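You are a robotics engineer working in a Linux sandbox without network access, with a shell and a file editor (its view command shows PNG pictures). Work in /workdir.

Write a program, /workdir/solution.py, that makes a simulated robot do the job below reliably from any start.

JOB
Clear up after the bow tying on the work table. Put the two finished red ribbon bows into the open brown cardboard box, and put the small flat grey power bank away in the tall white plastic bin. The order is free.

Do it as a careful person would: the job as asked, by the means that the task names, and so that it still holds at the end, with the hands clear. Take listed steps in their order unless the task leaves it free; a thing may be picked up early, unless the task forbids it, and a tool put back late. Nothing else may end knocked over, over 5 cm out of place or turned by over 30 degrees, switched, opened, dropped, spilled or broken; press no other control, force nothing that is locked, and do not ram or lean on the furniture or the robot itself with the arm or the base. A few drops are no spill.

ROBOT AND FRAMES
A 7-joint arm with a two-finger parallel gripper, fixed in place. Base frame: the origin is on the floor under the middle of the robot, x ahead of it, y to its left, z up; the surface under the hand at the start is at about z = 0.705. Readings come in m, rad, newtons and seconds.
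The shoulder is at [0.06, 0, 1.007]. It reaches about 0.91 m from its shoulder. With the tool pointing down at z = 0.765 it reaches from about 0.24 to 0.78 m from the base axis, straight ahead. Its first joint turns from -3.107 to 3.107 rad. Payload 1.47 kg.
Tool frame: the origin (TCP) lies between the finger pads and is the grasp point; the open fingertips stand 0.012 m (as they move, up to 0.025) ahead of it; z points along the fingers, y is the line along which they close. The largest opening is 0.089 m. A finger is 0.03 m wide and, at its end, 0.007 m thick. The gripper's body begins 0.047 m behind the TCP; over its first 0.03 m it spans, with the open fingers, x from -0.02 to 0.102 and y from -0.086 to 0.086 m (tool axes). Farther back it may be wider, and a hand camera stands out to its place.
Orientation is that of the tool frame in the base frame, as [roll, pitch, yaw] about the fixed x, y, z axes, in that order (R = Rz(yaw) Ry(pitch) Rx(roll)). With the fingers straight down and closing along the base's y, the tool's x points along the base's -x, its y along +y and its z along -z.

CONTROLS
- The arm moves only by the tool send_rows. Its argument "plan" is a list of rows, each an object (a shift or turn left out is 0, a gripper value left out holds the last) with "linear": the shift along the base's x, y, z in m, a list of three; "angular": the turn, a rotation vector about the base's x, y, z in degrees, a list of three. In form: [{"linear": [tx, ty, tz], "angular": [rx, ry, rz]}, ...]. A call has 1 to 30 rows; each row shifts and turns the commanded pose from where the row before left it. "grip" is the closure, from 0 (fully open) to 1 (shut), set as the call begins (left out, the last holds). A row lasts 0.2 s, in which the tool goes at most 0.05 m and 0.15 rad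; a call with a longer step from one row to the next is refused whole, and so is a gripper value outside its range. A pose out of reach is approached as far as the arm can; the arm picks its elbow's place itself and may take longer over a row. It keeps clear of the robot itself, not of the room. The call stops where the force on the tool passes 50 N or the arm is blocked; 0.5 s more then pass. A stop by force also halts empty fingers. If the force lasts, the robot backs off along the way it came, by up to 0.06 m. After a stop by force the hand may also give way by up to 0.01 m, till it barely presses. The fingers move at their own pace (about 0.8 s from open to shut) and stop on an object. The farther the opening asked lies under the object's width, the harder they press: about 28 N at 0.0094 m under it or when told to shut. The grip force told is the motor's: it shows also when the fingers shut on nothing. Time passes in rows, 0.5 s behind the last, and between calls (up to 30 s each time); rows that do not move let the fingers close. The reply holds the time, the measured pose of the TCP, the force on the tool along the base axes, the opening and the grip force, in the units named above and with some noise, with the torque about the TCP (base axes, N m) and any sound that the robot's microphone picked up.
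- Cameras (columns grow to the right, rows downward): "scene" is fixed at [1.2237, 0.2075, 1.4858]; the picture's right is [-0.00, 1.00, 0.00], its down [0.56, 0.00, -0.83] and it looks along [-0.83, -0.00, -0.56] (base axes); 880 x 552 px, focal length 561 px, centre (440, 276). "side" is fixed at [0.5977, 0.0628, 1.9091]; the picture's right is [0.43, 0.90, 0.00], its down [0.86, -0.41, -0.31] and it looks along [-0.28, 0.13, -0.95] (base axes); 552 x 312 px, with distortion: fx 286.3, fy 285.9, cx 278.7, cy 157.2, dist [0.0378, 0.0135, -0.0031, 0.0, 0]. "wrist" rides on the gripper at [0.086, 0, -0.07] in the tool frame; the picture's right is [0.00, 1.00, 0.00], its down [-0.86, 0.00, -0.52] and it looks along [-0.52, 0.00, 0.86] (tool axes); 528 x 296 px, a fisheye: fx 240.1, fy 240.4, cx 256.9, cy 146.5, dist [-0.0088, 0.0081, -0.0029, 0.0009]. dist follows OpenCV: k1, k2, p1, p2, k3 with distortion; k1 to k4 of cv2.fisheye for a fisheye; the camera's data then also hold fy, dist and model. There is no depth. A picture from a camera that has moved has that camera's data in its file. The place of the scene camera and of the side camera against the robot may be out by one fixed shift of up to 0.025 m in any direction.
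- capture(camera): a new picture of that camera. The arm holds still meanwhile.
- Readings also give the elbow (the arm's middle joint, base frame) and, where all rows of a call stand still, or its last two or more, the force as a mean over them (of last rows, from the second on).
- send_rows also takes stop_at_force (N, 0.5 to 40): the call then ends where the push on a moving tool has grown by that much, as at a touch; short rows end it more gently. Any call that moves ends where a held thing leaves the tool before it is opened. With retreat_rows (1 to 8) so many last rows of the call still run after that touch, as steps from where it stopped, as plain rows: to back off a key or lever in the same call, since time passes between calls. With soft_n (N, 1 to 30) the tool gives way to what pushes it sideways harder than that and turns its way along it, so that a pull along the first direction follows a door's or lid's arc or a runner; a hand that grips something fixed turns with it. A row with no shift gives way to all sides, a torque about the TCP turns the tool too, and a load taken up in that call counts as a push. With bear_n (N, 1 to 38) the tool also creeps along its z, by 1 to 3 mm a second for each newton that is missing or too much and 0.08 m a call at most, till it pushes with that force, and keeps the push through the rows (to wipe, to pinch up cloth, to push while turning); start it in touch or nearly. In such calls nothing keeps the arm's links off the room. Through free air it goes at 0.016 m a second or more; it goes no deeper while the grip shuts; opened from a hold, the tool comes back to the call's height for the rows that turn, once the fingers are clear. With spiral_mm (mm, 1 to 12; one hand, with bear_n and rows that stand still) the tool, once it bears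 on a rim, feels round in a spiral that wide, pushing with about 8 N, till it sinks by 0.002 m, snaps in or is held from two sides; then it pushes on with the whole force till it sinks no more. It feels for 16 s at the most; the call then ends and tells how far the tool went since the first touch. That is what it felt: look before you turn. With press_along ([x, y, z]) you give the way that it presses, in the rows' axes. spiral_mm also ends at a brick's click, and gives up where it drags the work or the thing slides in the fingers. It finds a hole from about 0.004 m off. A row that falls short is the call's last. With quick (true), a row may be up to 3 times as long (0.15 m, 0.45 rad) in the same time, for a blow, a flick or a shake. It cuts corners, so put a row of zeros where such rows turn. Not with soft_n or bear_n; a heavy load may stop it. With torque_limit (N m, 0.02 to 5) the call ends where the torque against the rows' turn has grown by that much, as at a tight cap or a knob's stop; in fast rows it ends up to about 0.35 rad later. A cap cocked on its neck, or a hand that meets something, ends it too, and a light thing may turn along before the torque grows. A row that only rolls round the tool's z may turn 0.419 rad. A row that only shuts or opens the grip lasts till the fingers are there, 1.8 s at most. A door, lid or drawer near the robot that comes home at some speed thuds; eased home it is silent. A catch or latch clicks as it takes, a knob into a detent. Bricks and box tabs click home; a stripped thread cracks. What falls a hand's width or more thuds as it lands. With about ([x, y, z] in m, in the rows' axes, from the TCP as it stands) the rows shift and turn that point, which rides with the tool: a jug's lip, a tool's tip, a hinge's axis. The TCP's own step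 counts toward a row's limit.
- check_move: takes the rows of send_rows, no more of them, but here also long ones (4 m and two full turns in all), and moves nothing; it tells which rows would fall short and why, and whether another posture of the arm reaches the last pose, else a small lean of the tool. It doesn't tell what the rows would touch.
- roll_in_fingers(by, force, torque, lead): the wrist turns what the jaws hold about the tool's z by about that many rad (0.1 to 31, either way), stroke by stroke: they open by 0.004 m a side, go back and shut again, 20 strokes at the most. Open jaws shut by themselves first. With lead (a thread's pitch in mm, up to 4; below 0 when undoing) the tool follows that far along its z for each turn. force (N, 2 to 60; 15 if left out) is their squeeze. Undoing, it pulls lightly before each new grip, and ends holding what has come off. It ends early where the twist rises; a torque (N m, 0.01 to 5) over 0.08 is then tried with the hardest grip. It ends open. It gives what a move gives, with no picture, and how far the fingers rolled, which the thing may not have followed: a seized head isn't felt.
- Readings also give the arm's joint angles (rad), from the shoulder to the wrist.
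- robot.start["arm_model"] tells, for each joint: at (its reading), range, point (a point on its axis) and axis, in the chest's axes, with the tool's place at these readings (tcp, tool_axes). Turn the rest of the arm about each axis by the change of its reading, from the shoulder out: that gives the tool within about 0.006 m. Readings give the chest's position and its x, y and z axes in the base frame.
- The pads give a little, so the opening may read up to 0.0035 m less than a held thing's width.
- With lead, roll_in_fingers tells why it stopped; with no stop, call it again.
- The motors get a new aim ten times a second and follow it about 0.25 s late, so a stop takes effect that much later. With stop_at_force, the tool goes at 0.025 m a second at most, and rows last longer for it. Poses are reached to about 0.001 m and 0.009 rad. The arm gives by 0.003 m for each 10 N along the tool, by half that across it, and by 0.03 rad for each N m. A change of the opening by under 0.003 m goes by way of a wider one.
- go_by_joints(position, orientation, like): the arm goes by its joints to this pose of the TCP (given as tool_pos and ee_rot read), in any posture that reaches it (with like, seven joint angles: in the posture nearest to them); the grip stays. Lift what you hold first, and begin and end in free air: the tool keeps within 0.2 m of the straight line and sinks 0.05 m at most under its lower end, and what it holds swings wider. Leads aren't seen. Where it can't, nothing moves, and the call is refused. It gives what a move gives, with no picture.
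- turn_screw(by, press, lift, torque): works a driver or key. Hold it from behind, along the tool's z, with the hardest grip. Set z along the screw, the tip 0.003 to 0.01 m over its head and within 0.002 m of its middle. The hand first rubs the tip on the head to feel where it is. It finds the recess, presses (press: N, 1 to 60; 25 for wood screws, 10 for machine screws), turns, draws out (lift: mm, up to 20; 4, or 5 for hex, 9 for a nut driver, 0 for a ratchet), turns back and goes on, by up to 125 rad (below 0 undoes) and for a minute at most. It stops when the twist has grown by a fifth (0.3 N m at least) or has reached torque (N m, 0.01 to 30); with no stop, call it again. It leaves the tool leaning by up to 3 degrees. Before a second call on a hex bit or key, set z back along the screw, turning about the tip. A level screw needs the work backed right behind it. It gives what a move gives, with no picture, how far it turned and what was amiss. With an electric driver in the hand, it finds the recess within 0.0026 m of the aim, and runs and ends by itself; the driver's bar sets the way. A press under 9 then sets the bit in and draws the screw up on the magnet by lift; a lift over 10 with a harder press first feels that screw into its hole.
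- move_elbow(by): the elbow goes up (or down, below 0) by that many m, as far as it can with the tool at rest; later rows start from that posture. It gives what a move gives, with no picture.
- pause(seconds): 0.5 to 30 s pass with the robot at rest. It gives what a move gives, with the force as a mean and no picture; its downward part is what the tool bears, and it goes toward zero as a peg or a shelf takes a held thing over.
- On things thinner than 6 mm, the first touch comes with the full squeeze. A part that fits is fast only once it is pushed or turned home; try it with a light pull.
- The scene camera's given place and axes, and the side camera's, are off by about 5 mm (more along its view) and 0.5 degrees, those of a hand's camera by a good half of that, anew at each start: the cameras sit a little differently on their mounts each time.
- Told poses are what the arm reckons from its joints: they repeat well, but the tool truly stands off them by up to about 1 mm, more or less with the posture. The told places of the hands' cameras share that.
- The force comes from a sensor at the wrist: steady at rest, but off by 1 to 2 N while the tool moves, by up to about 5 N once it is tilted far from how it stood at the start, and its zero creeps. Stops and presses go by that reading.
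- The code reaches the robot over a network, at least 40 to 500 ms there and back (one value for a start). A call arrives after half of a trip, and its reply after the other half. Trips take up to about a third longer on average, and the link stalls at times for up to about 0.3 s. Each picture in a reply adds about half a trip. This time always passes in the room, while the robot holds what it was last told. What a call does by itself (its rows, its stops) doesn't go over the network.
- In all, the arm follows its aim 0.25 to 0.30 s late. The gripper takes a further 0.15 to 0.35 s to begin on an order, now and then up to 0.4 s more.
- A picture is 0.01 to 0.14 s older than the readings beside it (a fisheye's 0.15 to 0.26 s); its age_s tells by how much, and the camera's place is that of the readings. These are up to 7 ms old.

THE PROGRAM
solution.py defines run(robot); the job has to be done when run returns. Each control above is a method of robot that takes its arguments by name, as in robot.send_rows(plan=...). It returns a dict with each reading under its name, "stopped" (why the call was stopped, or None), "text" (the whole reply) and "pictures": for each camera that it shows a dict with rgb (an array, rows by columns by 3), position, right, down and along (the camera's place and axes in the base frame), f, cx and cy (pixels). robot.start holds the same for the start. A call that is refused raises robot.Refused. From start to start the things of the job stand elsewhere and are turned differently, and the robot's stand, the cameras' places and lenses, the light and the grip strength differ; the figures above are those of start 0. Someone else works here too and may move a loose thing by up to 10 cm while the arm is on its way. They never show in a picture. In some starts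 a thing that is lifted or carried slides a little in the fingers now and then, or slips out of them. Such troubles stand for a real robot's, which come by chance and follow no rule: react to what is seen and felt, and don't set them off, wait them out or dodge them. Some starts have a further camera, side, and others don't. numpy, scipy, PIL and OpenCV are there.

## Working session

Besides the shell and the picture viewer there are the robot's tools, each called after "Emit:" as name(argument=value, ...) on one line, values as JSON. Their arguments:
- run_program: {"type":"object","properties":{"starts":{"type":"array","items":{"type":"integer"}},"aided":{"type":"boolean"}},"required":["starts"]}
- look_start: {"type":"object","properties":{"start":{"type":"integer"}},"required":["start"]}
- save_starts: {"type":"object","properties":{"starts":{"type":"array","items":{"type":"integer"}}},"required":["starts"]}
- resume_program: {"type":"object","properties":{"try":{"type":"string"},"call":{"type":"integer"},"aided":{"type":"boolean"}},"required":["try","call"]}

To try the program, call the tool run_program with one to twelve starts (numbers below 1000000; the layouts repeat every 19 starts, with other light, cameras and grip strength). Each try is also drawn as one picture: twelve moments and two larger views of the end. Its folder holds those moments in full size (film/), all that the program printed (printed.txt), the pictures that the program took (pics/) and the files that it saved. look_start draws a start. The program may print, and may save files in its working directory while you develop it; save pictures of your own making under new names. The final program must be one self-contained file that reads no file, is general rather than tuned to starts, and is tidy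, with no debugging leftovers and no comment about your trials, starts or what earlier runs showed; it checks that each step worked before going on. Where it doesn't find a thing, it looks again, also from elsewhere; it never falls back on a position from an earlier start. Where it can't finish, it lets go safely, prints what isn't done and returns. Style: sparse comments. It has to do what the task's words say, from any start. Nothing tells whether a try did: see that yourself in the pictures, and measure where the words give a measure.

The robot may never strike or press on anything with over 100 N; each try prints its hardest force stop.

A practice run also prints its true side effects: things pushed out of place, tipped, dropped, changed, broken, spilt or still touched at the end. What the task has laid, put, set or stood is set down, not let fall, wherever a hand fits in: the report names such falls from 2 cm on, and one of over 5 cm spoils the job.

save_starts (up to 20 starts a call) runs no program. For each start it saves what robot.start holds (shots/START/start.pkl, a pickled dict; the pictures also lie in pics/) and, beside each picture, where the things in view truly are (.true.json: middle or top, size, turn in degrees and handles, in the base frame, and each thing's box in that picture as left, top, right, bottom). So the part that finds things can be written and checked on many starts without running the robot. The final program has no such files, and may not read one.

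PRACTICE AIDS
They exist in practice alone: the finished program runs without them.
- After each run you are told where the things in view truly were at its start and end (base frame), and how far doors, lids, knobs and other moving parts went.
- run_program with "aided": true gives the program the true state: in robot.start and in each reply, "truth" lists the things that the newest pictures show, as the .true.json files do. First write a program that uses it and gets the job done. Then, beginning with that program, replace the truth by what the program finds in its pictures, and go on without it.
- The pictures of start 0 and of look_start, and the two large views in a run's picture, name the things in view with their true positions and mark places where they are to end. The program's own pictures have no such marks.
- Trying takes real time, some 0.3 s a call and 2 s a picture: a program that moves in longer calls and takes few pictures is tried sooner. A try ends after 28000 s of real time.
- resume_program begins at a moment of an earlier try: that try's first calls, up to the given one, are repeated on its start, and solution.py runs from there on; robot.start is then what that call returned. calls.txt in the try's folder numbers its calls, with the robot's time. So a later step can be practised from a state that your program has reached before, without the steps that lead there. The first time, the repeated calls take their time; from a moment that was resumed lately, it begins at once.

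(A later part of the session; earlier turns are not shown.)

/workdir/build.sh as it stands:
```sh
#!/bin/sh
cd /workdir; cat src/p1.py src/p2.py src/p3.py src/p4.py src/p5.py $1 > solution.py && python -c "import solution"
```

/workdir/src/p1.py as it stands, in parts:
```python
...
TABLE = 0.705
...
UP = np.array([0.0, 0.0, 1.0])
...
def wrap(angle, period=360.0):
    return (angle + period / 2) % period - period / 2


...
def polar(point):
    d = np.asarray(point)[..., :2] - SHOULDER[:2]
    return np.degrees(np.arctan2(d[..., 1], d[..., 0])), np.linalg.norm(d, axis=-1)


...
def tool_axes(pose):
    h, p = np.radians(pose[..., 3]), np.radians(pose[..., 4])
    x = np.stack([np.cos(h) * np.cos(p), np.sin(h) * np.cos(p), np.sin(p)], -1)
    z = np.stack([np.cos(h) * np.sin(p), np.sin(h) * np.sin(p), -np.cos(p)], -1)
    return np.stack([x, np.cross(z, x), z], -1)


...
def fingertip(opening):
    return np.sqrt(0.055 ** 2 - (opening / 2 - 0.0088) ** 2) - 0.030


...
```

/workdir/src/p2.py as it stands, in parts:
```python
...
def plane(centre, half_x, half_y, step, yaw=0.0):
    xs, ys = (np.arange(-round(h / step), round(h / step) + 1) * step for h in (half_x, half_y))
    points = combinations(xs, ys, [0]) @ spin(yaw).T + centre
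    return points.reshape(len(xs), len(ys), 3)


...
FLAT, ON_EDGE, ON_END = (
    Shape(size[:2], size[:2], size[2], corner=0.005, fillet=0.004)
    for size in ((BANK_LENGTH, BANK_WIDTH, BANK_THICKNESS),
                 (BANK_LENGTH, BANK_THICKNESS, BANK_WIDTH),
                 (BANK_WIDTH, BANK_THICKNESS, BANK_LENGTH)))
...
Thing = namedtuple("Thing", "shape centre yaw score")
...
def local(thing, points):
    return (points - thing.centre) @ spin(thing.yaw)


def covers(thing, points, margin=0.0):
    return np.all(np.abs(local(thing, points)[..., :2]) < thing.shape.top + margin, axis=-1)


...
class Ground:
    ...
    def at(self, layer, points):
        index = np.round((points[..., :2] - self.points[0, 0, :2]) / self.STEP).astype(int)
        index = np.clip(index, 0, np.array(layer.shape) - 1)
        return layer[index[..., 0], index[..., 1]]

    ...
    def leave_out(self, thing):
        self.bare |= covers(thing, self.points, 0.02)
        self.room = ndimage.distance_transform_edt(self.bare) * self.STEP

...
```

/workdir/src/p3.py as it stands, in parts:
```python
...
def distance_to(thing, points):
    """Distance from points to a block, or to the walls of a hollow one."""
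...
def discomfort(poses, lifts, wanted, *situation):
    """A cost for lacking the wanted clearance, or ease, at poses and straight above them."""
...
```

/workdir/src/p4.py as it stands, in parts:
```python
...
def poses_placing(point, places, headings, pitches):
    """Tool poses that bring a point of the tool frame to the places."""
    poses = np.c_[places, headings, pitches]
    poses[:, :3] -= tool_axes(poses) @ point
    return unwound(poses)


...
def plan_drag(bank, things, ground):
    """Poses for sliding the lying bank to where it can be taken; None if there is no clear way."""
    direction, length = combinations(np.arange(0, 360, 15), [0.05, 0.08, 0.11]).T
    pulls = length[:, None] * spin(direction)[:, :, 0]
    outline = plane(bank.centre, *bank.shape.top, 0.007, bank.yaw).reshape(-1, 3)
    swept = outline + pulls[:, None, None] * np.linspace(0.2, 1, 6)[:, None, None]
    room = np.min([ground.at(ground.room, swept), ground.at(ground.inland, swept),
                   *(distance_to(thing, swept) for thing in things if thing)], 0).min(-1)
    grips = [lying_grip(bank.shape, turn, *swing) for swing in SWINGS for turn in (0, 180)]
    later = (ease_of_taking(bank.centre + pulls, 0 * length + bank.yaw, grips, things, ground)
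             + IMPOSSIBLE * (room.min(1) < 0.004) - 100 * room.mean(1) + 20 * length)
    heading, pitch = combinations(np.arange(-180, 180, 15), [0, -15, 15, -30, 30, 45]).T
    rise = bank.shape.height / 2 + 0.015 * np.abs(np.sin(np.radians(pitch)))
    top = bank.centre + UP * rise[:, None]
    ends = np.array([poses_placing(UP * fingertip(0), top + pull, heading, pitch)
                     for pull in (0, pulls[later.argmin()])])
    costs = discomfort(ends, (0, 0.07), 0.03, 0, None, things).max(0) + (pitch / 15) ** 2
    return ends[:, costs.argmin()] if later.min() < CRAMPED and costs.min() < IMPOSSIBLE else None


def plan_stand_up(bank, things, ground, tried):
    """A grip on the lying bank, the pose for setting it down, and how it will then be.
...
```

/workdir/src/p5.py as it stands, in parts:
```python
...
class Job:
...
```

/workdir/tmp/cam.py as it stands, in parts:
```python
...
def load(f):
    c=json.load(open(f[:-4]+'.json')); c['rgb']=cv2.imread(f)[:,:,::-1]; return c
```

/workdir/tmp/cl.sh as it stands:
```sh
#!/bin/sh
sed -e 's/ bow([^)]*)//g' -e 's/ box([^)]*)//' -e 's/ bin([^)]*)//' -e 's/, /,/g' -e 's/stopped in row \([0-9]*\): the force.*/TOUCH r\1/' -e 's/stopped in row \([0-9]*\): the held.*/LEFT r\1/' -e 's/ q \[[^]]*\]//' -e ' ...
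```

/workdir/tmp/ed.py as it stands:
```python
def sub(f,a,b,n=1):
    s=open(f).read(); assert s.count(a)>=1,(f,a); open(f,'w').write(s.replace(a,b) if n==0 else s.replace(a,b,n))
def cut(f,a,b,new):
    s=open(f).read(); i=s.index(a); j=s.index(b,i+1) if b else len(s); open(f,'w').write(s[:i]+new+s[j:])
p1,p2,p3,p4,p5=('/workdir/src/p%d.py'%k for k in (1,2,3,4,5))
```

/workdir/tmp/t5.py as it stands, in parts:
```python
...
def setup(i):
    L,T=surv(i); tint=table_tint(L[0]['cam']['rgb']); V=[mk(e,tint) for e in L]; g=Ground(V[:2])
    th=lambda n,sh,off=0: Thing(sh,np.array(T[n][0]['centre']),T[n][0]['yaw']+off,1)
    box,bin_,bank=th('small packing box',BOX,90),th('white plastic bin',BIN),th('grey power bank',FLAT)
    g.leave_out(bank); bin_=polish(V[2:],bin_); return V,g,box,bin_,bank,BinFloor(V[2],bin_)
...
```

Emit:
run_program(starts=[200,201,202,203,204,205,206,207,208,209,210,211])

```text
start 200: the program ran to its end; ended at 290 s after 118 calls; force stops 0; side effects: none; picture: runs/036_start200/film.png
truly, at the start (base frame, m): ribbon bow middle [0.586, 0.087, 0.713], turned 96.0 degrees; small packing box middle [0.404, -0.168, 0.745], turned 155.0 degrees; ribbon bow middle [0.6, 0.18, 0.713], turned -94.0 degrees; grey power bank middle [0.3, 0.22, 0.715], turned 90.0 degrees; white plastic bin middle [0.316, 0.656, 0.84], turned 67.0 degrees
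truly, at the end (base frame, m): small packing box middle [0.404, -0.168, 0.745], turned 155.0 degrees; ribbon bow middle [0.431, -0.125, 0.714], turned -115.0 degrees; grey power bank middle [0.328, 0.695, 0.765], turned -154.0 degrees; white plastic bin middle [0.316, 0.656, 0.84], turned 68.0 degrees
truly, parts that move: kitchen scale tare button slides from 0 (shut) to 2 (open) mm: -0 at the start, -0 to -0 on the way, -0 at the end; tally counter count key slides from 0 (shut) to 5 (open) mm: -0 at the start, -0 to -0 on the way, -0 at the end; tally counter clear key slides from 0 (shut) to 5 (open) mm: -0 at the start, -0 to -0 on the way, -0 at the end
Looking again: a thing is not as it was
Done.

start 201: the program ran to its end; ended at 244 s after 117 calls; force stops 0; side effects: none; picture: runs/036_start201/film.png
truly, at the start (base frame, m): ribbon bow middle [0.636, 0.187, 0.713], turned 96.0 degrees; small packing box middle [0.335, 0.059, 0.745], turned -24.0 degrees; ribbon bow middle [0.649, 0.28, 0.713], turned -94.0 degrees; grey power bank middle [0.35, 0.32, 0.715], turned 90.0 degrees; white plastic bin middle [0.355, 0.564, 0.84], turned 62.0 degrees
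truly, at the end (base frame, m): ribbon bow middle [0.346, 0.107, 0.713], turned 68.0 degrees; small packing box middle [0.335, 0.059, 0.745], turned -24.0 degrees; ribbon bow middle [0.321, 0.009, 0.714], turned -112.0 degrees; grey power bank middle [0.371, 0.596, 0.765], turned -38.0 degrees; white plastic bin middle [0.355, 0.564, 0.84], turned 62.0 degrees
truly, parts that move: kitchen scale tare button slides from 0 (shut) to 2 (open) mm: -0 at the start, -0 to -0 on the way, -0 at the end; tally counter count key slides from 0 (shut) to 5 (open) mm: -0 at the start, -0 to -0 on the way, -0 at the end; tally counter clear key slides from 0 (shut) to 5 (open) mm: -0 at the start, -0 to -0 on the way, -0 at the end
Looking again: it slipped out of the fingers
Done.

start 202: the program ran to its end; ended at 217 s after 97 calls; force stops 0; side effects: none; picture: runs/036_start202/film.png
truly, at the start (base frame, m): ribbon bow middle [0.636, 0.137, 0.713], turned 96.0 degrees; small packing box middle [0.365, 0.005, 0.745], turned 142.0 degrees; ribbon bow middle [0.649, 0.23, 0.713], turned -94.0 degrees; grey power bank middle [0.35, 0.27, 0.715], turned 90.0 degrees; white plastic bin middle [0.343, 0.73, 0.84], turned 68.0 degrees
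truly, at the end (base frame, m): ribbon bow middle [0.33, -0.029, 0.713], turned 56.0 degrees; small packing box middle [0.365, 0.005, 0.745], turned 142.0 degrees; ribbon bow middle [0.402, 0.042, 0.714], turned -127.0 degrees; grey power bank middle [0.36, 0.763, 0.765], turned 107.0 degrees; white plastic bin middle [0.343, 0.73, 0.84], turned 68.0 degrees
truly, parts that move: kitchen scale tare button slides from 0 (shut) to 2 (open) mm: -0 at the start, -0 to -0 on the way, -0 at the end; tally counter count key slides from 0 (shut) to 5 (open) mm: -0 at the start, -0 to -0 on the way, -0 at the end; tally counter clear key slides from 0 (shut) to 5 (open) mm: -0 at the start, -0 to -0 on the way, -0 at the end
Done.

start 203: the program ran to its end; ended at 198 s after 96 calls; force stops 0; side effects: none; picture: runs/036_start203/film.png
truly, at the start (base frame, m): ribbon bow middle [0.636, 0.137, 0.713], turned 96.0 degrees; small packing box middle [0.388, -0.072, 0.745], turned 176.0 degrees; ribbon bow middle [0.649, 0.23, 0.713], turned -94.0 degrees; grey power bank middle [0.35, 0.27, 0.715], turned 90.0 degrees; white plastic bin middle [0.409, 0.583, 0.84], turned 88.0 degrees
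truly, at the end (base frame, m): small packing box middle [0.388, -0.072, 0.745], turned 176.0 degrees; grey power bank middle [0.412, 0.618, 0.765], turned -168.0 degrees; white plastic bin middle [0.409, 0.583, 0.84], turned 88.0 degrees
truly, parts that move: kitchen scale tare button slides from 0 (shut) to 2 (open) mm: -0 at the start, -0 to -0 on the way, -0 at the end; tally counter count key slides from 0 (shut) to 5 (open) mm: -0 at the start, -0 to -0 on the way, -0 at the end
Done.

start 204: the program ran to its end; ended at 236 s after 113 calls; force stops 0; side effects: none; picture: runs/036_start204/film.png
truly, at the start (base frame, m): ribbon bow middle [0.586, 0.187, 0.713], turned 96.0 degrees; small packing box middle [0.306, 0.074, 0.745], turned -139.0 degrees; ribbon bow middle [0.6, 0.28, 0.713], turned -94.0 degrees; grey power bank middle [0.3, 0.32, 0.715], turned 90.0 degrees; white plastic bin middle [0.284, 0.598, 0.84], turned 76.0 degrees
truly, at the end (base frame, m): ribbon bow middle [0.273, 0.103, 0.714], turned 130.0 degrees; small packing box middle [0.306, 0.074, 0.745], turned -139.0 degrees; ribbon bow middle [0.351, 0.038, 0.713], turned -47.0 degrees; grey power bank middle [0.299, 0.651, 0.765], turned -68.0 degrees; white plastic bin middle [0.284, 0.598, 0.84], turned 76.0 degrees
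truly, parts that move: kitchen scale tare button slides from 0 (shut) to 2 (open) mm: -0 at the start, -0 to -0 on the way, -0 at the end; tally counter count key slides from 0 (shut) to 5 (open) mm: -0 at the start, -0 to -0 on the way, -0 at the end; tally counter clear key slides from 0 (shut) to 5 (open) mm: -0 at the start, -0 to -0 on the way, -0 at the end
Done.

start 205: the program ran to its end; ended at 226 s after 97 calls; force stops 0; side effects: none; picture: runs/036_start205/film.png
truly, at the start (base frame, m): ribbon bow middle [0.636, 0.137, 0.713], turned 96.0 degrees; small packing box middle [0.378, 0.02, 0.745], turned -139.0 degrees; ribbon bow middle [0.649, 0.23, 0.713], turned -94.0 degrees; grey power bank middle [0.35, 0.27, 0.715], turned 90.0 degrees; white plastic bin middle [0.353, 0.656, 0.84], turned -105.0 degrees
truly, at the end (base frame, m): small packing box middle [0.378, 0.02, 0.745], turned -139.0 degrees; ribbon bow middle [0.418, -0.013, 0.713], turned -52.0 degrees; grey power bank middle [0.342, 0.613, 0.765], turned -159.0 degrees; white plastic bin middle [0.353, 0.656, 0.84], turned -105.0 degrees
truly, parts that move: kitchen scale tare button slides from 0 (shut) to 2 (open) mm: -0 at the start, -0 to -0 on the way, -0 at the end; tally counter count key slides from 0 (shut) to 5 (open) mm: -0 at the start, -0 to -0 on the way, -0 at the end; tally counter clear key slides from 0 (shut) to 5 (open) mm: -0 at the start, -0 to -0 on the way, -0 at the end
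Done.

start 206: the program ran to its end; ended at 663 s after 266 calls; force stops 0; side effects: power bank was dropped, not set down; grey power bank was let fall 7 cm into its place; picture: runs/036_start206/film.png
truly, at the start (base frame, m): ribbon bow middle [0.636, 0.137, 0.713], turned 96.0 degrees; small packing box middle [0.405, -0.147, 0.745], turned 175.0 degrees; ribbon bow middle [0.649, 0.23, 0.713], turned -94.0 degrees; grey power bank middle [0.35, 0.27, 0.715], turned 90.0 degrees; white plastic bin middle [0.342, 0.574, 0.84], turned 69.0 degrees
truly, at the end (base frame, m): ribbon bow middle [0.392, -0.195, 0.713], turned 88.0 degrees; small packing box middle [0.405, -0.147, 0.745], turned 175.0 degrees; ribbon bow middle [0.418, -0.096, 0.714], turned -94.0 degrees; grey power bank middle [0.424, 0.473, 0.733], turned -117.0 degrees; white plastic bin middle [0.342, 0.574, 0.84], turned 69.0 degrees
truly, parts that move: kitchen scale tare button slides from 0 (shut) to 2 (open) mm: -0 at the start, -0 to -0 on the way, -0 at the end; tally counter count key slides from 0 (shut) to 5 (open) mm: -0 at the start, -0 to -0 on the way, -0 at the end; tally counter clear key slides from 0 (shut) to 5 (open) mm: -0 at the start, -0 to -0 on the way, -0 at the end
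Looking again: it slipped out of the fingers
Looking again: there is no room to take the power bank
Looking again: there is no clear way
Not done: the power bank is not in the bin

start 207: the program ran to its end; ended at 245 s after 109 calls; force stops 0; side effects: none; picture: runs/036_start207/film.png
truly, at the start (base frame, m): ribbon bow middle [0.636, 0.087, 0.713], turned 96.0 degrees; small packing box middle [0.366, 0.006, 0.745], turned 145.0 degrees; ribbon bow middle [0.649, 0.18, 0.713], turned -94.0 degrees; grey power bank middle [0.35, 0.22, 0.715], turned 90.0 degrees; white plastic bin middle [0.327, 0.555, 0.84], turned 83.0 degrees
truly, at the end (base frame, m): ribbon bow middle [0.389, 0.055, 0.713], turned 60.0 degrees; small packing box middle [0.366, 0.006, 0.745], turned 145.0 degrees; ribbon bow middle [0.341, -0.044, 0.714], turned -121.0 degrees; grey power bank middle [0.333, 0.591, 0.765], turned -105.0 degrees; white plastic bin middle [0.327, 0.555, 0.84], turned 83.0 degrees
truly, parts that move: kitchen scale tare button slides from 0 (shut) to 2 (open) mm: -0 at the start, -0 to -0 on the way, -0 at the end; tally counter count key slides from 0 (shut) to 5 (open) mm: -0 at the start, -0 to -0 on the way, -0 at the end; tally counter clear key slides from 0 (shut) to 5 (open) mm: -0 at the start, -0 to -0 on the way, -0 at the end
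Done.

start 208: the program ran to its end; ended at 217 s after 96 calls; force stops 0; side effects: none; picture: runs/036_start208/film.png
truly, at the start (base frame, m): ribbon bow middle [0.636, 0.087, 0.713], turned 96.0 degrees; small packing box middle [0.434, -0.112, 0.745], turned -64.0 degrees; ribbon bow middle [0.649, 0.18, 0.713], turned -94.0 degrees; grey power bank middle [0.35, 0.22, 0.715], turned 90.0 degrees; white plastic bin middle [0.409, 0.62, 0.84], turned 91.0 degrees
truly, at the end (base frame, m): ribbon bow middle [0.387, -0.125, 0.713], turned 28.0 degrees; small packing box middle [0.434, -0.112, 0.745], turned -64.0 degrees; ribbon bow middle [0.48, -0.096, 0.714], turned -152.0 degrees; grey power bank middle [0.41, 0.657, 0.765], turned 18.0 degrees; white plastic bin middle [0.409, 0.62, 0.84], turned 91.0 degrees
truly, parts that move: kitchen scale tare button slides from 0 (shut) to 2 (open) mm: -0 at the start, -0 to -0 on the way, -0 at the end; tally counter count key slides from 0 (shut) to 5 (open) mm: -0 at the start, -0 to -0 on the way, -0 at the end; tally counter clear key slides from 0 (shut) to 5 (open) mm: -0 at the start, -0 to -0 on the way, -0 at the end
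Done.

start 209: the program ran to its end; ended at 298 s after 124 calls; force stops 0; side effects: none; picture: runs/036_start209/film.png
truly, at the start (base frame, m): small packing box middle [0.464, -0.073, 0.745], turned -163.0 degrees; grey power bank middle [0.4, 0.27, 0.715], turned 90.0 degrees; white plastic bin middle [0.369, 0.523, 0.84], turned 87.0 degrees
truly, at the end (base frame, m): ribbon bow middle [0.473, -0.124, 0.713], turned 109.0 degrees; small packing box middle [0.464, -0.073, 0.745], turned -163.0 degrees; ribbon bow middle [0.455, -0.021, 0.714], turned -72.0 degrees; grey power bank middle [0.37, 0.561, 0.765], turned -66.0 degrees; white plastic bin middle [0.369, 0.523, 0.84], turned 87.0 degrees
truly, parts that move: kitchen scale tare button slides from 0 (shut) to 2 (open) mm: -0 at the start, -0 to -0 on the way, -0 at the end; tally counter count key slides from 0 (shut) to 5 (open) mm: -0 at the start, -0 to -0 on the way, -0 at the end; tally counter clear key slides from 0 (shut) to 5 (open) mm: -0 at the start, -0 to -0 on the way, -0 at the end
Looking again: the power bank slid to the fingertips
Done.

start 210: the program ran to its end; ended at 254 s after 97 calls; force stops 0; side effects: none; picture: runs/036_start210/film.png
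truly, at the start (base frame, m): ribbon bow middle [0.636, 0.137, 0.713], turned 96.0 degrees; small packing box middle [0.386, 0.009, 0.745], turned -13.0 degrees; ribbon bow middle [0.649, 0.23, 0.713], turned -94.0 degrees; grey power bank middle [0.35, 0.27, 0.715], turned 90.0 degrees; white plastic bin middle [0.33, 0.698, 0.84], turned -81.0 degrees
truly, at the end (base frame, m): ribbon bow middle [0.388, 0.06, 0.713], turned 80.0 degrees; small packing box middle [0.386, 0.009, 0.745], turned -13.0 degrees; ribbon bow middle [0.383, -0.047, 0.714], turned -100.0 degrees; grey power bank middle [0.333, 0.661, 0.765], turned -163.0 degrees; white plastic bin middle [0.33, 0.698, 0.84], turned -81.0 degrees
truly, parts that move: kitchen scale tare button slides from 0 (shut) to 2 (open) mm: -0 at the start, -0 to -0 on the way, -0 at the end; tally counter count key slides from 0 (shut) to 5 (open) mm: -0 at the start, -0 to -0 on the way, -0 at the end; tally counter clear key slides from 0 (shut) to 5 (open) mm: -0 at the start, -0 to -0 on the way, -0 at the end
Done.

start 211: the program ran to its end; ended at 202 s after 96 calls; force stops 0; side effects: none; picture: runs/036_start211/film.png
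truly, at the start (base frame, m): ribbon bow middle [0.636, 0.137, 0.713], turned 96.0 degrees; small packing box middle [0.363, -0.078, 0.745], turned -158.0 degrees; ribbon bow middle [0.649, 0.23, 0.713], turned -94.0 degrees; grey power bank middle [0.35, 0.27, 0.715], turned 90.0 degrees; white plastic bin middle [0.356, 0.617, 0.84], turned -60.0 degrees
truly, at the end (base frame, m): ribbon bow middle [0.377, -0.131, 0.714], turned 111.0 degrees; small packing box middle [0.363, -0.078, 0.745], turned -158.0 degrees; grey power bank middle [0.389, 0.564, 0.765], turned 20.0 degrees; white plastic bin middle [0.356, 0.617, 0.84], turned -60.0 degrees
truly, parts that move: kitchen scale tare button slides from 0 (shut) to 2 (open) mm: -0 at the start, -0 to -0 on the way, -0 at the end; tally counter count key slides from 0 (shut) to 5 (open) mm: -0 at the start, -0 to -0 on the way, -0 at the end; tally counter clear key slides from 0 (shut) to 5 (open) mm: -0 at the start, -0 to -0 on the way, -0 at the end
Done.
```

View /workdir/runs/036_start206/film.png

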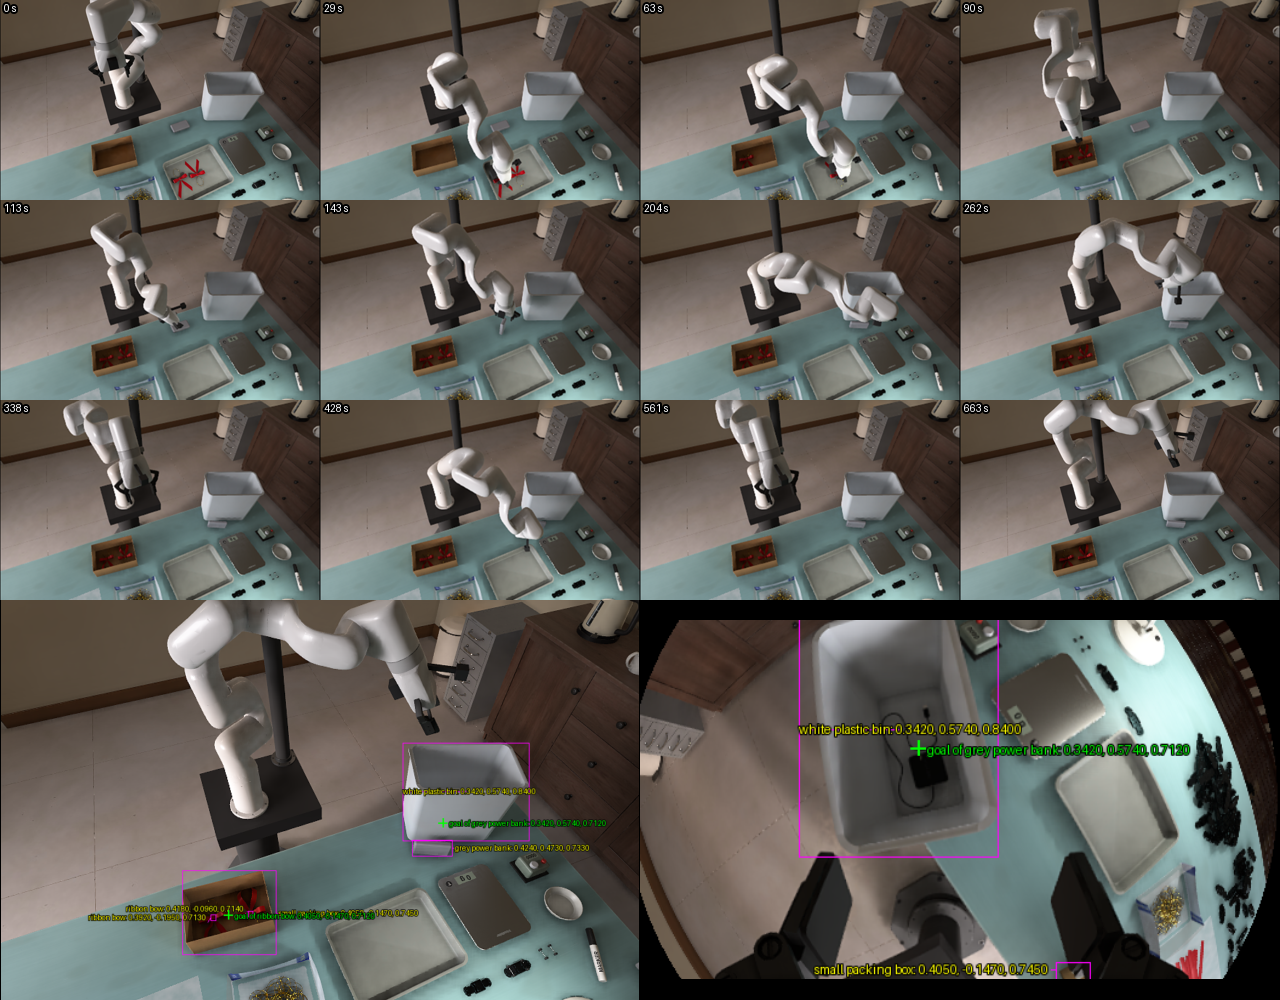

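```bash
cd /workdir; cat runs/036_start206/printed.txt; ls runs/036_start206/pics/*wrist.png | wc -l; python - <<'E'
import json,glob,numpy as np
for f in sorted(glob.glob('/workdir/runs/036_start206/pics/*_wrist.json'))[12:]:
    d=json.load(open(f)); print(f[-14:-11],np.round(d['position'],2).tolist(),end='; ')
E
echo; awk '{printf "%s:%s:%s ",$1,$2,substr($4,1,3)}' runs/036_start206/calls.txt | cut -c600-3600
```

```text
Looking again: it slipped out of the fingers
Looking again: there is no room to take the power bank
Looking again: there is no clear way
Not done: the power bank is not in the bin
78
054 [0.42, -0.01, 0.82]; 063 [0.48, 0.04, 1.3]; 065 [0.34, 0.46, 1.28]; 070 [0.34, 0.57, 1.24]; 074 [0.35, 0.27, 0.91]; 077 [0.35, 0.27, 0.84]; 091 [0.33, 0.32, 0.96]; 094 [0.33, 0.32, 0.89]; 097 [0.33, 0.32, 0.89]; 099 [0.33, 0.31, 0.97]; 104 [0.48, 0.04, 1.3]; 106 [0.34, 0.46, 1.28]; 109 [0.48, 0.51, 1.03]; 111 [0.42, 0.43, 1.03]; 114 [0.34, 0.57, 1.24]; 118 [0.47, 0.04, 1.3]; 120 [0.34, 0.46, 1.28]; 123 [0.48, 0.51, 1.03]; 125 [0.42, 0.43, 1.03]; 130 [0.55, 0.46, 0.88]; 138 [0.48, 0.04, 1.3]; 141 [0.34, 0.46, 1.28]; 143 [0.48, 0.51, 1.03]; 145 [0.42, 0.43, 1.03]; 150 [0.55, 0.45, 0.88]; 159 [0.48, 0.04, 1.3]; 161 [0.34, 0.46, 1.28]; 164 [0.48, 0.5, 1.03]; 166 [0.41, 0.43, 1.03]; 170 [0.55, 0.45, 0.88]; 180 [0.48, 0.04, 1.3]; 182 [0.34, 0.46, 1.28]; 184 [0.48, 0.5, 1.03]; 186 [0.41, 0.42, 1.03]; 191 [0.54, 0.45, 0.88]; 200 [0.48, 0.04, 1.3]; 202 [0.34, 0.46, 1.29]; 204 [0.48, 0.5, 1.03]; 207 [0.41, 0.42, 1.03]; 211 [0.54, 0.44, 0.88]; 220 [0.48, 0.04, 1.3]; 222 [0.34, 0.46, 1.28]; 225 [0.47, 0.49, 1.03]; 227 [0.41, 0.42, 1.03]; 231 [0.54, 0.44, 0.88]; 240 [0.48, 0.04, 1.3]; 242 [0.34, 0.45, 1.28]; 244 [0.47, 0.49, 1.03]; 247 [0.41, 0.41, 1.03]; 251 [0.54, 0.44, 0.88];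 260 [0.48, 0.04, 1.3]; 262 [0.34, 0.46, 1.28]; 264 [0.48, 0.47, 1.03]; 266 [0.39, 0.42, 1.03]; 271 [0.48, 0.04, 1.3]; 273 [0.34, 0.46, 1.28]; 275 [0.47, 0.49, 1.03]; 277 [0.41, 0.41, 1.03]; 281 [0.54, 0.44, 0.88]; 290 [0.48, 0.04, 1.3]; 292 [0.34, 0.46, 1.29]; 295 [0.47, 0.49, 1.04]; 297 [0.41, 0.42, 1.04]; 301 [0.54, 0.44, 0.88]; 310 [0.48, 0.04, 1.3]; 312 [0.34, 0.46, 1.28]; 
p 52:105.3:sen 53:107.4:sen 54:107.5:cap 55:112.2:sen 56:113.4:sen 57:113.5:cap 58:115.2:sen 59:118.4:sen 60:118.5:cap 61:120.0:sen 62:122.5:sen 63:127.0:sen 64:129.0:sen 65:132.7:sen 66:134.1:sen 67:136.7:sen 68:143.2:sen 69:144.6:sen 70:144.6:cap 71:146.4:sen 72:149.6:sen 73:149.7:cap 74:151.4:sen 75:151.5:cap 76:153.9:sen 77:154.0:cap 78:158.0:sen 79:159.8:sen 80:163.3:sen 81:163.4:cap 82:167.0:sen 83:167.1:cap 84:176.5:sen 85:176.6:cap 86:178.8:sen 87:178.8:cap 88:180.3:sen 89:184.4:sen 90:184.5:cap 91:185.8:sen 92:190.0:sen 93:190.1:cap 94:193.8:sen 95:193.8:cap 96:203.7:sen 97:203.8:cap 98:206.0:sen 99:206.1:cap 100:213.8:sen 101:216.2:sen 102:218.0:sen 103:218.1:cap 104:221.2:sen 105:225.1:sen 106:230.3:sen 107:232.9:sen 108:234.7:sen 109:239.1:sen 110:239.2:cap 111:242.9:sen 112:243.0:cap 113:252.2:sen 114:252.3:cap 115:254.4:sen 116:254.7:cap 117:262.3:sen 118:264.7:sen 119:266.7:sen 120:266.8:cap 121:270.0:sen 122:274.0:sen 123:279.2:sen 124:281.8:sen 125:283.6:sen 126:287.8:sen 127:289.3:go_ 128:289.4:cap 129:293.1:sen 130:293.2:cap 131:303.2:sen 132:303.3:cap 133:305.4:sen 134:305.5:cap 135:313.1:sen 136:315.5:sen 137:317.5:sen 138:317.6:cap 139:320.8:sen 140:324.4:sen 141:329.6:sen 142:332.3:sen 143:334.1:sen 144:338.2:sen 145:339.4:go_ 146:339.5:cap 147:343.2:sen 148:343.3:cap 149:353.3:sen 150:353.4:cap 151:355.5:sen 152:355.6:cap 153:363.1:sen 154:365.6:sen 155:367.4:sen 156:367.4:cap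 157:370.6:sen 158:374.3:sen 159:379.5:sen 160:382.1:sen 161:383.9:sen 162:388.1:sen 163:389.3:go_ 164:389.4:cap 165:393.1:sen 166:393.1:cap 167:402.6:sen 168:402.7:cap 169:404.9:sen 170:404.9:cap 171:412.4:sen 172:414.4:sen 173:416.4:sen 174:416.5:cap 175:419.5:sen 176:423.1:sen 177:428.3:sen 178:430.9:sen 179:432.7:sen 180:436.9:sen 181:438.1:go_ 182:438.2:cap 183:441.9:sen 184:441.9:cap 185:451.5:sen 186:451.6:cap 187:453.7:sen 188:453.8:cap 189:461.5:sen 190:463.5:sen 191:465.3:sen 192:465.4:cap 193:468.7:sen 194:472.4:sen 195:477.6:sen 196:480.2:sen 197:482.0:sen 198:486.2:sen 199:487.4:go_ 200:487.5:cap 201:491.1:sen 202:491.2:cap 203:501.8:sen 204:501.9:cap 205:504.0:sen 206:504.1:cap 207:511.5:sen 208:513.5:sen 209:515.5:sen 210:515.6:cap 211:518.6:sen 212:522.5:sen 213:527.7:sen 214:530.3:sen 215:532.1:sen 216:536.2:sen 217:537.4:go_ 218:537.5:cap 219:541.2:sen 220:541.2:cap 221:550.5:sen 222:550.6:cap 223:552.8:sen 224:552.9:cap 225:554.6:sen 226:559.5:sen 227:560.7:go_ 228:560.8:cap 229:564.4:sen 230:564.5:cap 231:574.4:sen 232:574.4:cap 233:576.7:sen 234:576.8:cap 235:584.5:sen 236:586.5:sen 237:588.5:sen 238:588.6:cap 239:591.5:sen 240:595.3:sen 241:600.5:sen 242:603.1:sen 243:605.0:sen 244:609.1:sen 245:610.3:go_ 246:610.4:cap 247:614.1:sen 248:614.1:cap 249:624.0:sen 250:624.0:cap 251:626.2:sen 252:626.3:cap 253:633.8:sen 254:635.8:sen 255:637.6:sen 256:637.7:cap 257:640.6:sen 258:644.4:sen 259:649.6:sen 260:652.2:sen 261:654.0:sen 262:658.2:sen 263:659.4:go_ 264:659.5:cap 265:663.1:sen 266:663.2:cap 
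```

```bash
cd /workdir && cat tmp/t21.py; cat > tmp/short.py <<'E'

_mb = Job.move_bank; _n=[0]
def _lim(self):
    _n[0]+=1
    if _n[0]>4: raise SystemExit
    return _mb(self)
Job.move_bank=_lim
_r2=run
def run(robot):
    _n[0]=0
    try: _r2(robot)
    except SystemExit: pass
E
cat tmp/debug.py tmp/short.py > tmp/dbg2.py; ./build.sh tmp/dbg2.py
```

```text
exec(open("tmp/t5.py").read().split("\nif __name__")[0])
import copy
from multiprocessing import Pool
def one(i):
    V,g0,box,bin_,bank0,floor=setup(i); rng=np.random.default_rng(i); out=[]; n=0; bad=0
    while n<int(sys.argv[3]):
        r,a=.28*np.sqrt(rng.uniform()),rng.uniform(0,360)
        b=bank0._replace(centre=np.r_[bin_.centre[:2]+[.03,-.22],.715]+r*spin(a)[:,0],yaw=rng.uniform(0,180))
        pts=plane(b.centre,*FLAT.top,.004,b.yaw)
        room=min(g0.at(g0.room,pts).min(),distance_to(box,pts).min(),distance_to(bin_,pts).min())
        if room<.004 or g0.at(g0.inland,pts).min()==0 or covers(box,b.centre) or covers(bin_,b.centre): continue
        n+=1; g=copy.copy(g0); g.bare=g0.bare.copy(); g.leave_out(b)
        try: plan_stand_up(b,[box,bin_],g,[])
        except Retry as e:
            bad+=1; out.append('   (%.3f %.3f y%.0f) clutter %.3f box %.3f bin %.3f edge %.3f'%(*b.centre[:2],b.yaw,g0.at(g0.room,pts).min(),distance_to(box,pts).min(),distance_to(bin_,pts).min(),g0.at(g0.inland,pts).min()))
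    return '\n'.join(['%d: %d of %d fail'%(i,bad,n)]+out)
if __name__=='__main__':
    with Pool(2) as P:
        for o in P.imap(one,range(int(sys.argv[1]),int(sys.argv[2]))): print(o,flush=True)
```

Emit:
resume_program(try="036_start206", call=80, aided=true)

```text
start 206: the program ran to its end; ended at 373 s after 80 calls; force stops 0; side effects: none; picture: runs/037_start206/film.png
truly, at the start (base frame, m): ribbon bow middle [0.636, 0.137, 0.713], turned 96.0 degrees; small packing box middle [0.405, -0.147, 0.745], turned 175.0 degrees; ribbon bow middle [0.649, 0.23, 0.713], turned -94.0 degrees; grey power bank middle [0.35, 0.27, 0.715], turned 90.0 degrees; white plastic bin middle [0.342, 0.574, 0.84], turned 69.0 degrees
truly, at the end (base frame, m): ribbon bow middle [0.392, -0.195, 0.713], turned 88.0 degrees; small packing box middle [0.405, -0.147, 0.745], turned 175.0 degrees; ribbon bow middle [0.418, -0.096, 0.714], turned -94.0 degrees; grey power bank middle [0.429, 0.481, 0.733], turned -116.0 degrees; white plastic bin middle [0.342, 0.574, 0.84], turned 69.0 degrees; kitchen scale tare button middle [0.544, 0.46, 0.724], slid to -0.0 (shut 0.0, open 0.002); black charger middle [0.337, 0.528, 0.732], turned 73.0 degrees; kitchen scale middle [0.63, 0.515, 0.714], turned -90.0 degrees; charger lead middle [0.318, 0.575, 0.712]; bow tray middle [0.645, 0.23, 0.722], turned 92.0 degrees; tally counter count key middle [0.592, 0.706, 0.755], slid to -0.0 (shut 0.0, open 0.005); tally counter middle [0.58, 0.72, 0.728], turned 90.0 degrees; tally counter clear key middle [0.592, 0.74, 0.755], slid to -0.0 (shut 0.0, open 0.005); toy car chassis middle [0.805, 0.38, 0.71], turned 90.0 degrees; toy axle middle [0.805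, 0.48, 0.71], turned 90.0 degrees; toy car chassis middle [0.805, 0.5, 0.711], turned 90.0 degrees
truly, parts that move: kitchen scale tare button slides from 0 (shut) to 2 (open) mm: -0 at the start, -0 to -0 on the way, -0 at the end; tally counter count key slides from 0 (shut) to 5 (open) mm: -0 at the start, -0 to -0 on the way, -0 at the end; tally counter clear key slides from 0 (shut) to 5 (open) mm: -0 at the start, -0 to -0 on the way, -0 at the end
Looking again: there is no room to take the power bank
```

```bash
cd /workdir && d=$(ls -d runs/*_start206 | tail -1); echo $d; grep -E -A8 "plan_drag" $d/log.txt | tmp/cl.sh 140; grep -E "confirm|RETRY in move" $d/log.txt
```

```text
runs/037_start206
plan_drag [[0.446,0.484,0.79,-15.0,-30.0],[0.446,0.374,0.79,-15.0,-30.0]]
 26 t235 n30 [0.395,0.372,1.091] h-15 p-30 F [0.2,1.0,0.3] w0.0890 g0  
 27 t237 n9 [0.447,0.484,0.859] h-15 p-30 F [0.4,0.6,0.2] w0.0890 g0  
 28 t239 n1 [0.446,0.484,0.859] h-15 p-30 F [0.3,0.5,0.1] w0.0000 g21  
 29 PIC 11 bank(0.436 0.489 0.733 y-114.0 t90)
sight EDGE(0.435 0.488 66 s0.64) shift 0.0009195
 30 t242 n10 [0.447,0.484,0.811] h-15 p-30 F [0.3,0.4,0.2] w0.0000 g21  
 31 t246 n30 [0.447,0.484,0.789] h-15 p-30 F [0.4,0.2,0.0] w0.0000 g21 TOUCH r16
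 32 t252 n23 [0.447,0.374,0.735] h-15 p-30 F [0.0,0.7,-0.2] w0.0000 g20  
--
plan_drag [[0.444,0.481,0.79,-15.0,-30.0],[0.444,0.371,0.79,-15.0,-30.0]]
 43 t284 n30 [0.41,0.391,1.06] h-15 p-30 F [0.1,0.1,0.8] w0.0890 g0  
 44 t286 n8 [0.443,0.482,0.86] h-15 p-30 F [0.2,0.4,0.0] w0.0890 g0  
 45 t288 n1 [0.443,0.482,0.859] h-15 p-30 F [0.1,0.5,0.0] w0.0000 g22  
 46 PIC 16 bank(0.434 0.486 0.733 y-115.0 t90)
sight EDGE(0.432 0.484 65 s0.64) shift 0.0007858
 47 t291 n10 [0.444,0.481,0.809] h-15 p-30 F [0.0,0.6,-0.1] w0.0000 g23  
 48 t294 n30 [0.444,0.481,0.789] h-15 p-30 F [0.3,0.2,0.2] w0.0000 g22 TOUCH r16
 49 t300 n23 [0.444,0.371,0.736] h-15 p-30 F [0.3,0.8,0.0] w0.0000 g22  
--
plan_drag [[0.443,0.479,0.79,-15.0,-30.0],[0.443,0.369,0.79,-15.0,-30.0]]
 61 t332 n30 [0.398,0.374,1.094] h-15 p-30 F [0.2,0.4,0.3] w0.0890 g0  
 62 t335 n9 [0.442,0.479,0.858] h-15 p-30 F [0.5,0.4,-0.1] w0.0890 g0  
 63 t336 n1 [0.442,0.479,0.858] h-15 p-30 F [0.5,0.5,-0.4] w0.0000 g22  
 64 PIC 21 bank(0.432 0.483 0.733 y-115.0 t90)
sight EDGE(0.431 0.482 65 s0.65) shift 0.0003601
 65 t340 n10 [0.443,0.478,0.809] h-15 p-30 F [0.4,0.6,0.2] w0.0000 g22  
 66 t343 n30 [0.444,0.479,0.789] h-15 p-30 F [0.6,0.4,0.4] w0.0000 g23 TOUCH r16
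 67 t349 n23 [0.444,0.369,0.734] h-15 p-30 F [-0.4,1.5,1.6] w0.0000 g22  
confirm_bank EDGE(0.436 0.488 66 s0.87)
RETRY in move_bank there is no room to take the power bank
confirm_bank EDGE(0.435 0.488 65 s0.86)
confirm_bank EDGE(0.432 0.485 65 s0.86)
confirm_bank EDGE(0.431 0.482 65 s0.86)
confirm_bank EDGE(0.429 0.480 64 s0.86)
```

```bash
cd /workdir/tmp && python - <<'E'
from ed import *
cut(p4,'    rise = bank.shape.height / 2','    costs = discomfort(ends','''    # a tilted finger touches with the lower edge of its end
    tips = np.c_[-0.014 * np.sign(pitch), 0 * pitch, 0 * pitch + fingertip(0)]
    top = np.tile(bank.centre + UP * bank.shape.height / 2, (len(pitch), 1))
    ends = np.array([poses_placing(tips, top + pull, heading, pitch)
                     for pull in (0, pulls[later.argmin()])])
''')
sub(p4,'''    poses[:, :3] -= tool_axes(poses) @ point
''','''    poses[:, :3] -= (tool_axes(poses) @ point[..., None])[..., 0]
''')
E
cd ..; ./build.sh; sed -n 1,25p tmp/t5.py; cat > tmp/t23.py <<'E'
exec(open("tmp/t5.py").read().split("\nif __name__")[0])
import copy,collections
from multiprocessing import Pool
def one(i):
    V,g0,box,bin_,bank0,floor=setup(i); rng=np.random.default_rng(i); out=[]; n=0
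    while n<int(sys.argv[3]):
        sh=(FLAT,ON_EDGE)[n%2]
        b=Thing(sh,np.r_[bin_.centre[:2]+rng.uniform(-.3,.3,2),TABLE+sh.height/2],rng.uniform(0,180),1)
        pts=plane(b.centre,*sh.top,.004,b.yaw); db=distance_to(bin_,pts).min()
        g=copy.copy(g0); g.bare=g0.bare|covers(bin_,g0.points,.03); g.room=ndimage.distance_transform_edt(g.bare)*g.STEP
        room=min(g.at(g.room,pts).min(),distance_to(box,pts).min(),db)
        if room<.002 or db>.06 or g0.at(g0.inland,pts).min()==0 or covers(box,b.centre) or covers(bin_,b.centre,-.02): continue
        n+=1; g=copy.copy(g0); g.bare=g0.bare.copy(); g.leave_out(b)
        try: gr=plan_stand_up(b,[box,bin_],g,[])[0]; r='grip'
        except Retry as e: r='drag' if plan_drag(b,[box,bin_],g) is not None else 'none'
        out.append(('FLAT' if sh is FLAT else 'EDGE',r,i,*np.round(local(bin_,b.centre)[:2],3).tolist(),round(wrap(b.yaw-bin_.yaw,180)),round(db,3),round(float(polar(b.centre)[1]),2)))
    return out
if __name__=='__main__':
    with Pool(2) as P: O=sum(P.map(one,range(int(sys.argv[1]),int(sys.argv[2]))),[])
    print(sorted(collections.Counter(o[:2] for o in O).items()))
    for o in O:
        if o[1]=='none': print(*o)
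E
time python tmp/t23.py 38 57 8
```

```text
exec(open('tmp/t2.py').read().split("if __name__")[0])
exec(open('src/p4.py').read())
np.set_printoptions(precision=3,suppress=True,linewidth=200)
def setup(i):
    L,T=surv(i); tint=table_tint(L[0]['cam']['rgb']); V=[mk(e,tint) for e in L]; g=Ground(V[:2])
    th=lambda n,sh,off=0: Thing(sh,np.array(T[n][0]['centre']),T[n][0]['yaw']+off,1)
    box,bin_,bank=th('small packing box',BOX,90),th('white plastic bin',BIN),th('grey power bank',FLAT)
    g.leave_out(bank); bin_=polish(V[2:],bin_); return V,g,box,bin_,bank,BinFloor(V[2],bin_)
if __name__=='__main__':
  for i in range(int(sys.argv[1]),int(sys.argv[2])):
    V,g,box,bin_,bank,floor=setup(i); t0=time.time()
    try:
        grip,down,st=plan_stand_up(bank,[box,bin_],g,[]); p=grip_pose(bank,grip); load=held_bank(bank,p); t1=time.time()
        print(i,'grip h%.0f p%.0f'%(p[3],p[4]),(gaps(p,grip.opening,None,[box,bin_],g)*1e3).round(),'down',down,(gaps(down,grip.opening,load,[box,bin_],g)*1e3).round(),'roll %.0f %.0f'%(posture(p).roll,posture(down).roll),'%.1fs'%(t1-t0))
        tg=plan_top_grip(st,[box,bin_],bin_,floor,[]); p2=grip_pose(st,tg); load=held_bank(st,p2); land,cost,short=plan_landing(bin_,floor,load,tg.pitch); way=np.array(plan_descent(bin_,land,load))
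        print('    top h%.0f p%.0f'%(p2[3],p2[4]),'land',local(bin_,land[:3])[:2],land[2:],'cost %.1f short %.3f'%(cost,short),'gap %.0f %.0f'%(1e3*gaps(land,.03,load,[bin_])[0],1e3*gaps(way,.03,load,[bin_])[0].min()),'stretch %.3f'%posture(way).stretch.max(),'entry',local(bin_,way[0,:3])[0].round(3),way[0,4],'%.1fs'%(time.time()-t1))
    except Retry as e: print(i,'RETRY',e)
[(('EDGE', 'drag'), 10), (('EDGE', 'grip'), 44), (('EDGE', 'none'), 22), (('FLAT', 'drag'), 4), (('FLAT', 'grip'), 57), (('FLAT', 'none'), 15)]
FLAT none 38 0.11 -0.135 -15 0.013 0.77
EDGE none 38 0.074 -0.169 -36 0.049 0.76
FLAT none 38 0.231 -0.125 7 0.054 0.87
EDGE none 38 0.017 -0.135 -31 0.018 0.69
EDGE none 39 0.149 0.08 -79 0.007 0.67
FLAT none 39 -0.069 0.154 -9 0.037 0.89
FLAT none 41 0.034 -0.184 59 0.041 0.82
FLAT none 41 0.112 -0.155 -48 0.013 0.87
EDGE none 42 -0.096 0.15 15 0.054 0.81
EDGE none 42 0.017 0.132 -35 0.012 0.7
EDGE none 42 -0.203 0.128 -65 0.041 0.91
EDGE none 43 0.055 -0.109 -10 0.01 0.75
EDGE none 43 0.195 -0.143 -3 0.056 0.89
FLAT none 43 -0.086 -0.112 -3 0.002 0.64
FLAT none 45 0.191 -0.124 -33 0.024 0.81
EDGE none 45 0.106 -0.187 -69 0.05 0.77
FLAT none 45 0.145 -0.142 4 0.036 0.78
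EDGE none 45 0.158 -0.127 58 0.044 0.78
EDGE none 45 0.147 -0.114 50 0.032 0.76
FLAT none 46 0.237 -0.099 20 0.049 0.86
FLAT none 46 0.159 -0.168 -19 0.043 0.83
EDGE none 46 0.174 -0.106 50 0.048 0.81
EDGE none 46 -0.144 -0.09 -22 0.012 0.54
EDGE none 46 0.217 -0.148 -31 0.059 0.87
EDGE none 49 0.2 -0.111 -36 0.024 0.84
EDGE none 49 0.184 -0.089 13 0.017 0.83
FLAT none 50 -0.023 -0.166 -41 0.027 0.78
EDGE none 51 -0.034 -0.105 7 0.008 0.71
FLAT none 52 0.114 -0.141 -12 0.021 0.78
EDGE none 53 -0.136 0.137 36 0.048 0.88
FLAT none 54 0.151 -0.105 47 0.011 0.81
EDGE none 55 0.009 -0.146 -18 0.039 0.68
FLAT none 55 0.091 -0.136 -7 0.02 0.75
EDGE none 55 0.2 -0.133 -28 0.038 0.85
FLAT none 55 0.079 -0.176 83 0.036 0.76
EDGE none 55 0.14 -0.14 -31 0.023 0.8
EDGE none 56 0.01 -0.14 30 0.023 0.8
real	1m1.786s
user	1m42.193s
sys	0m14.434s
```

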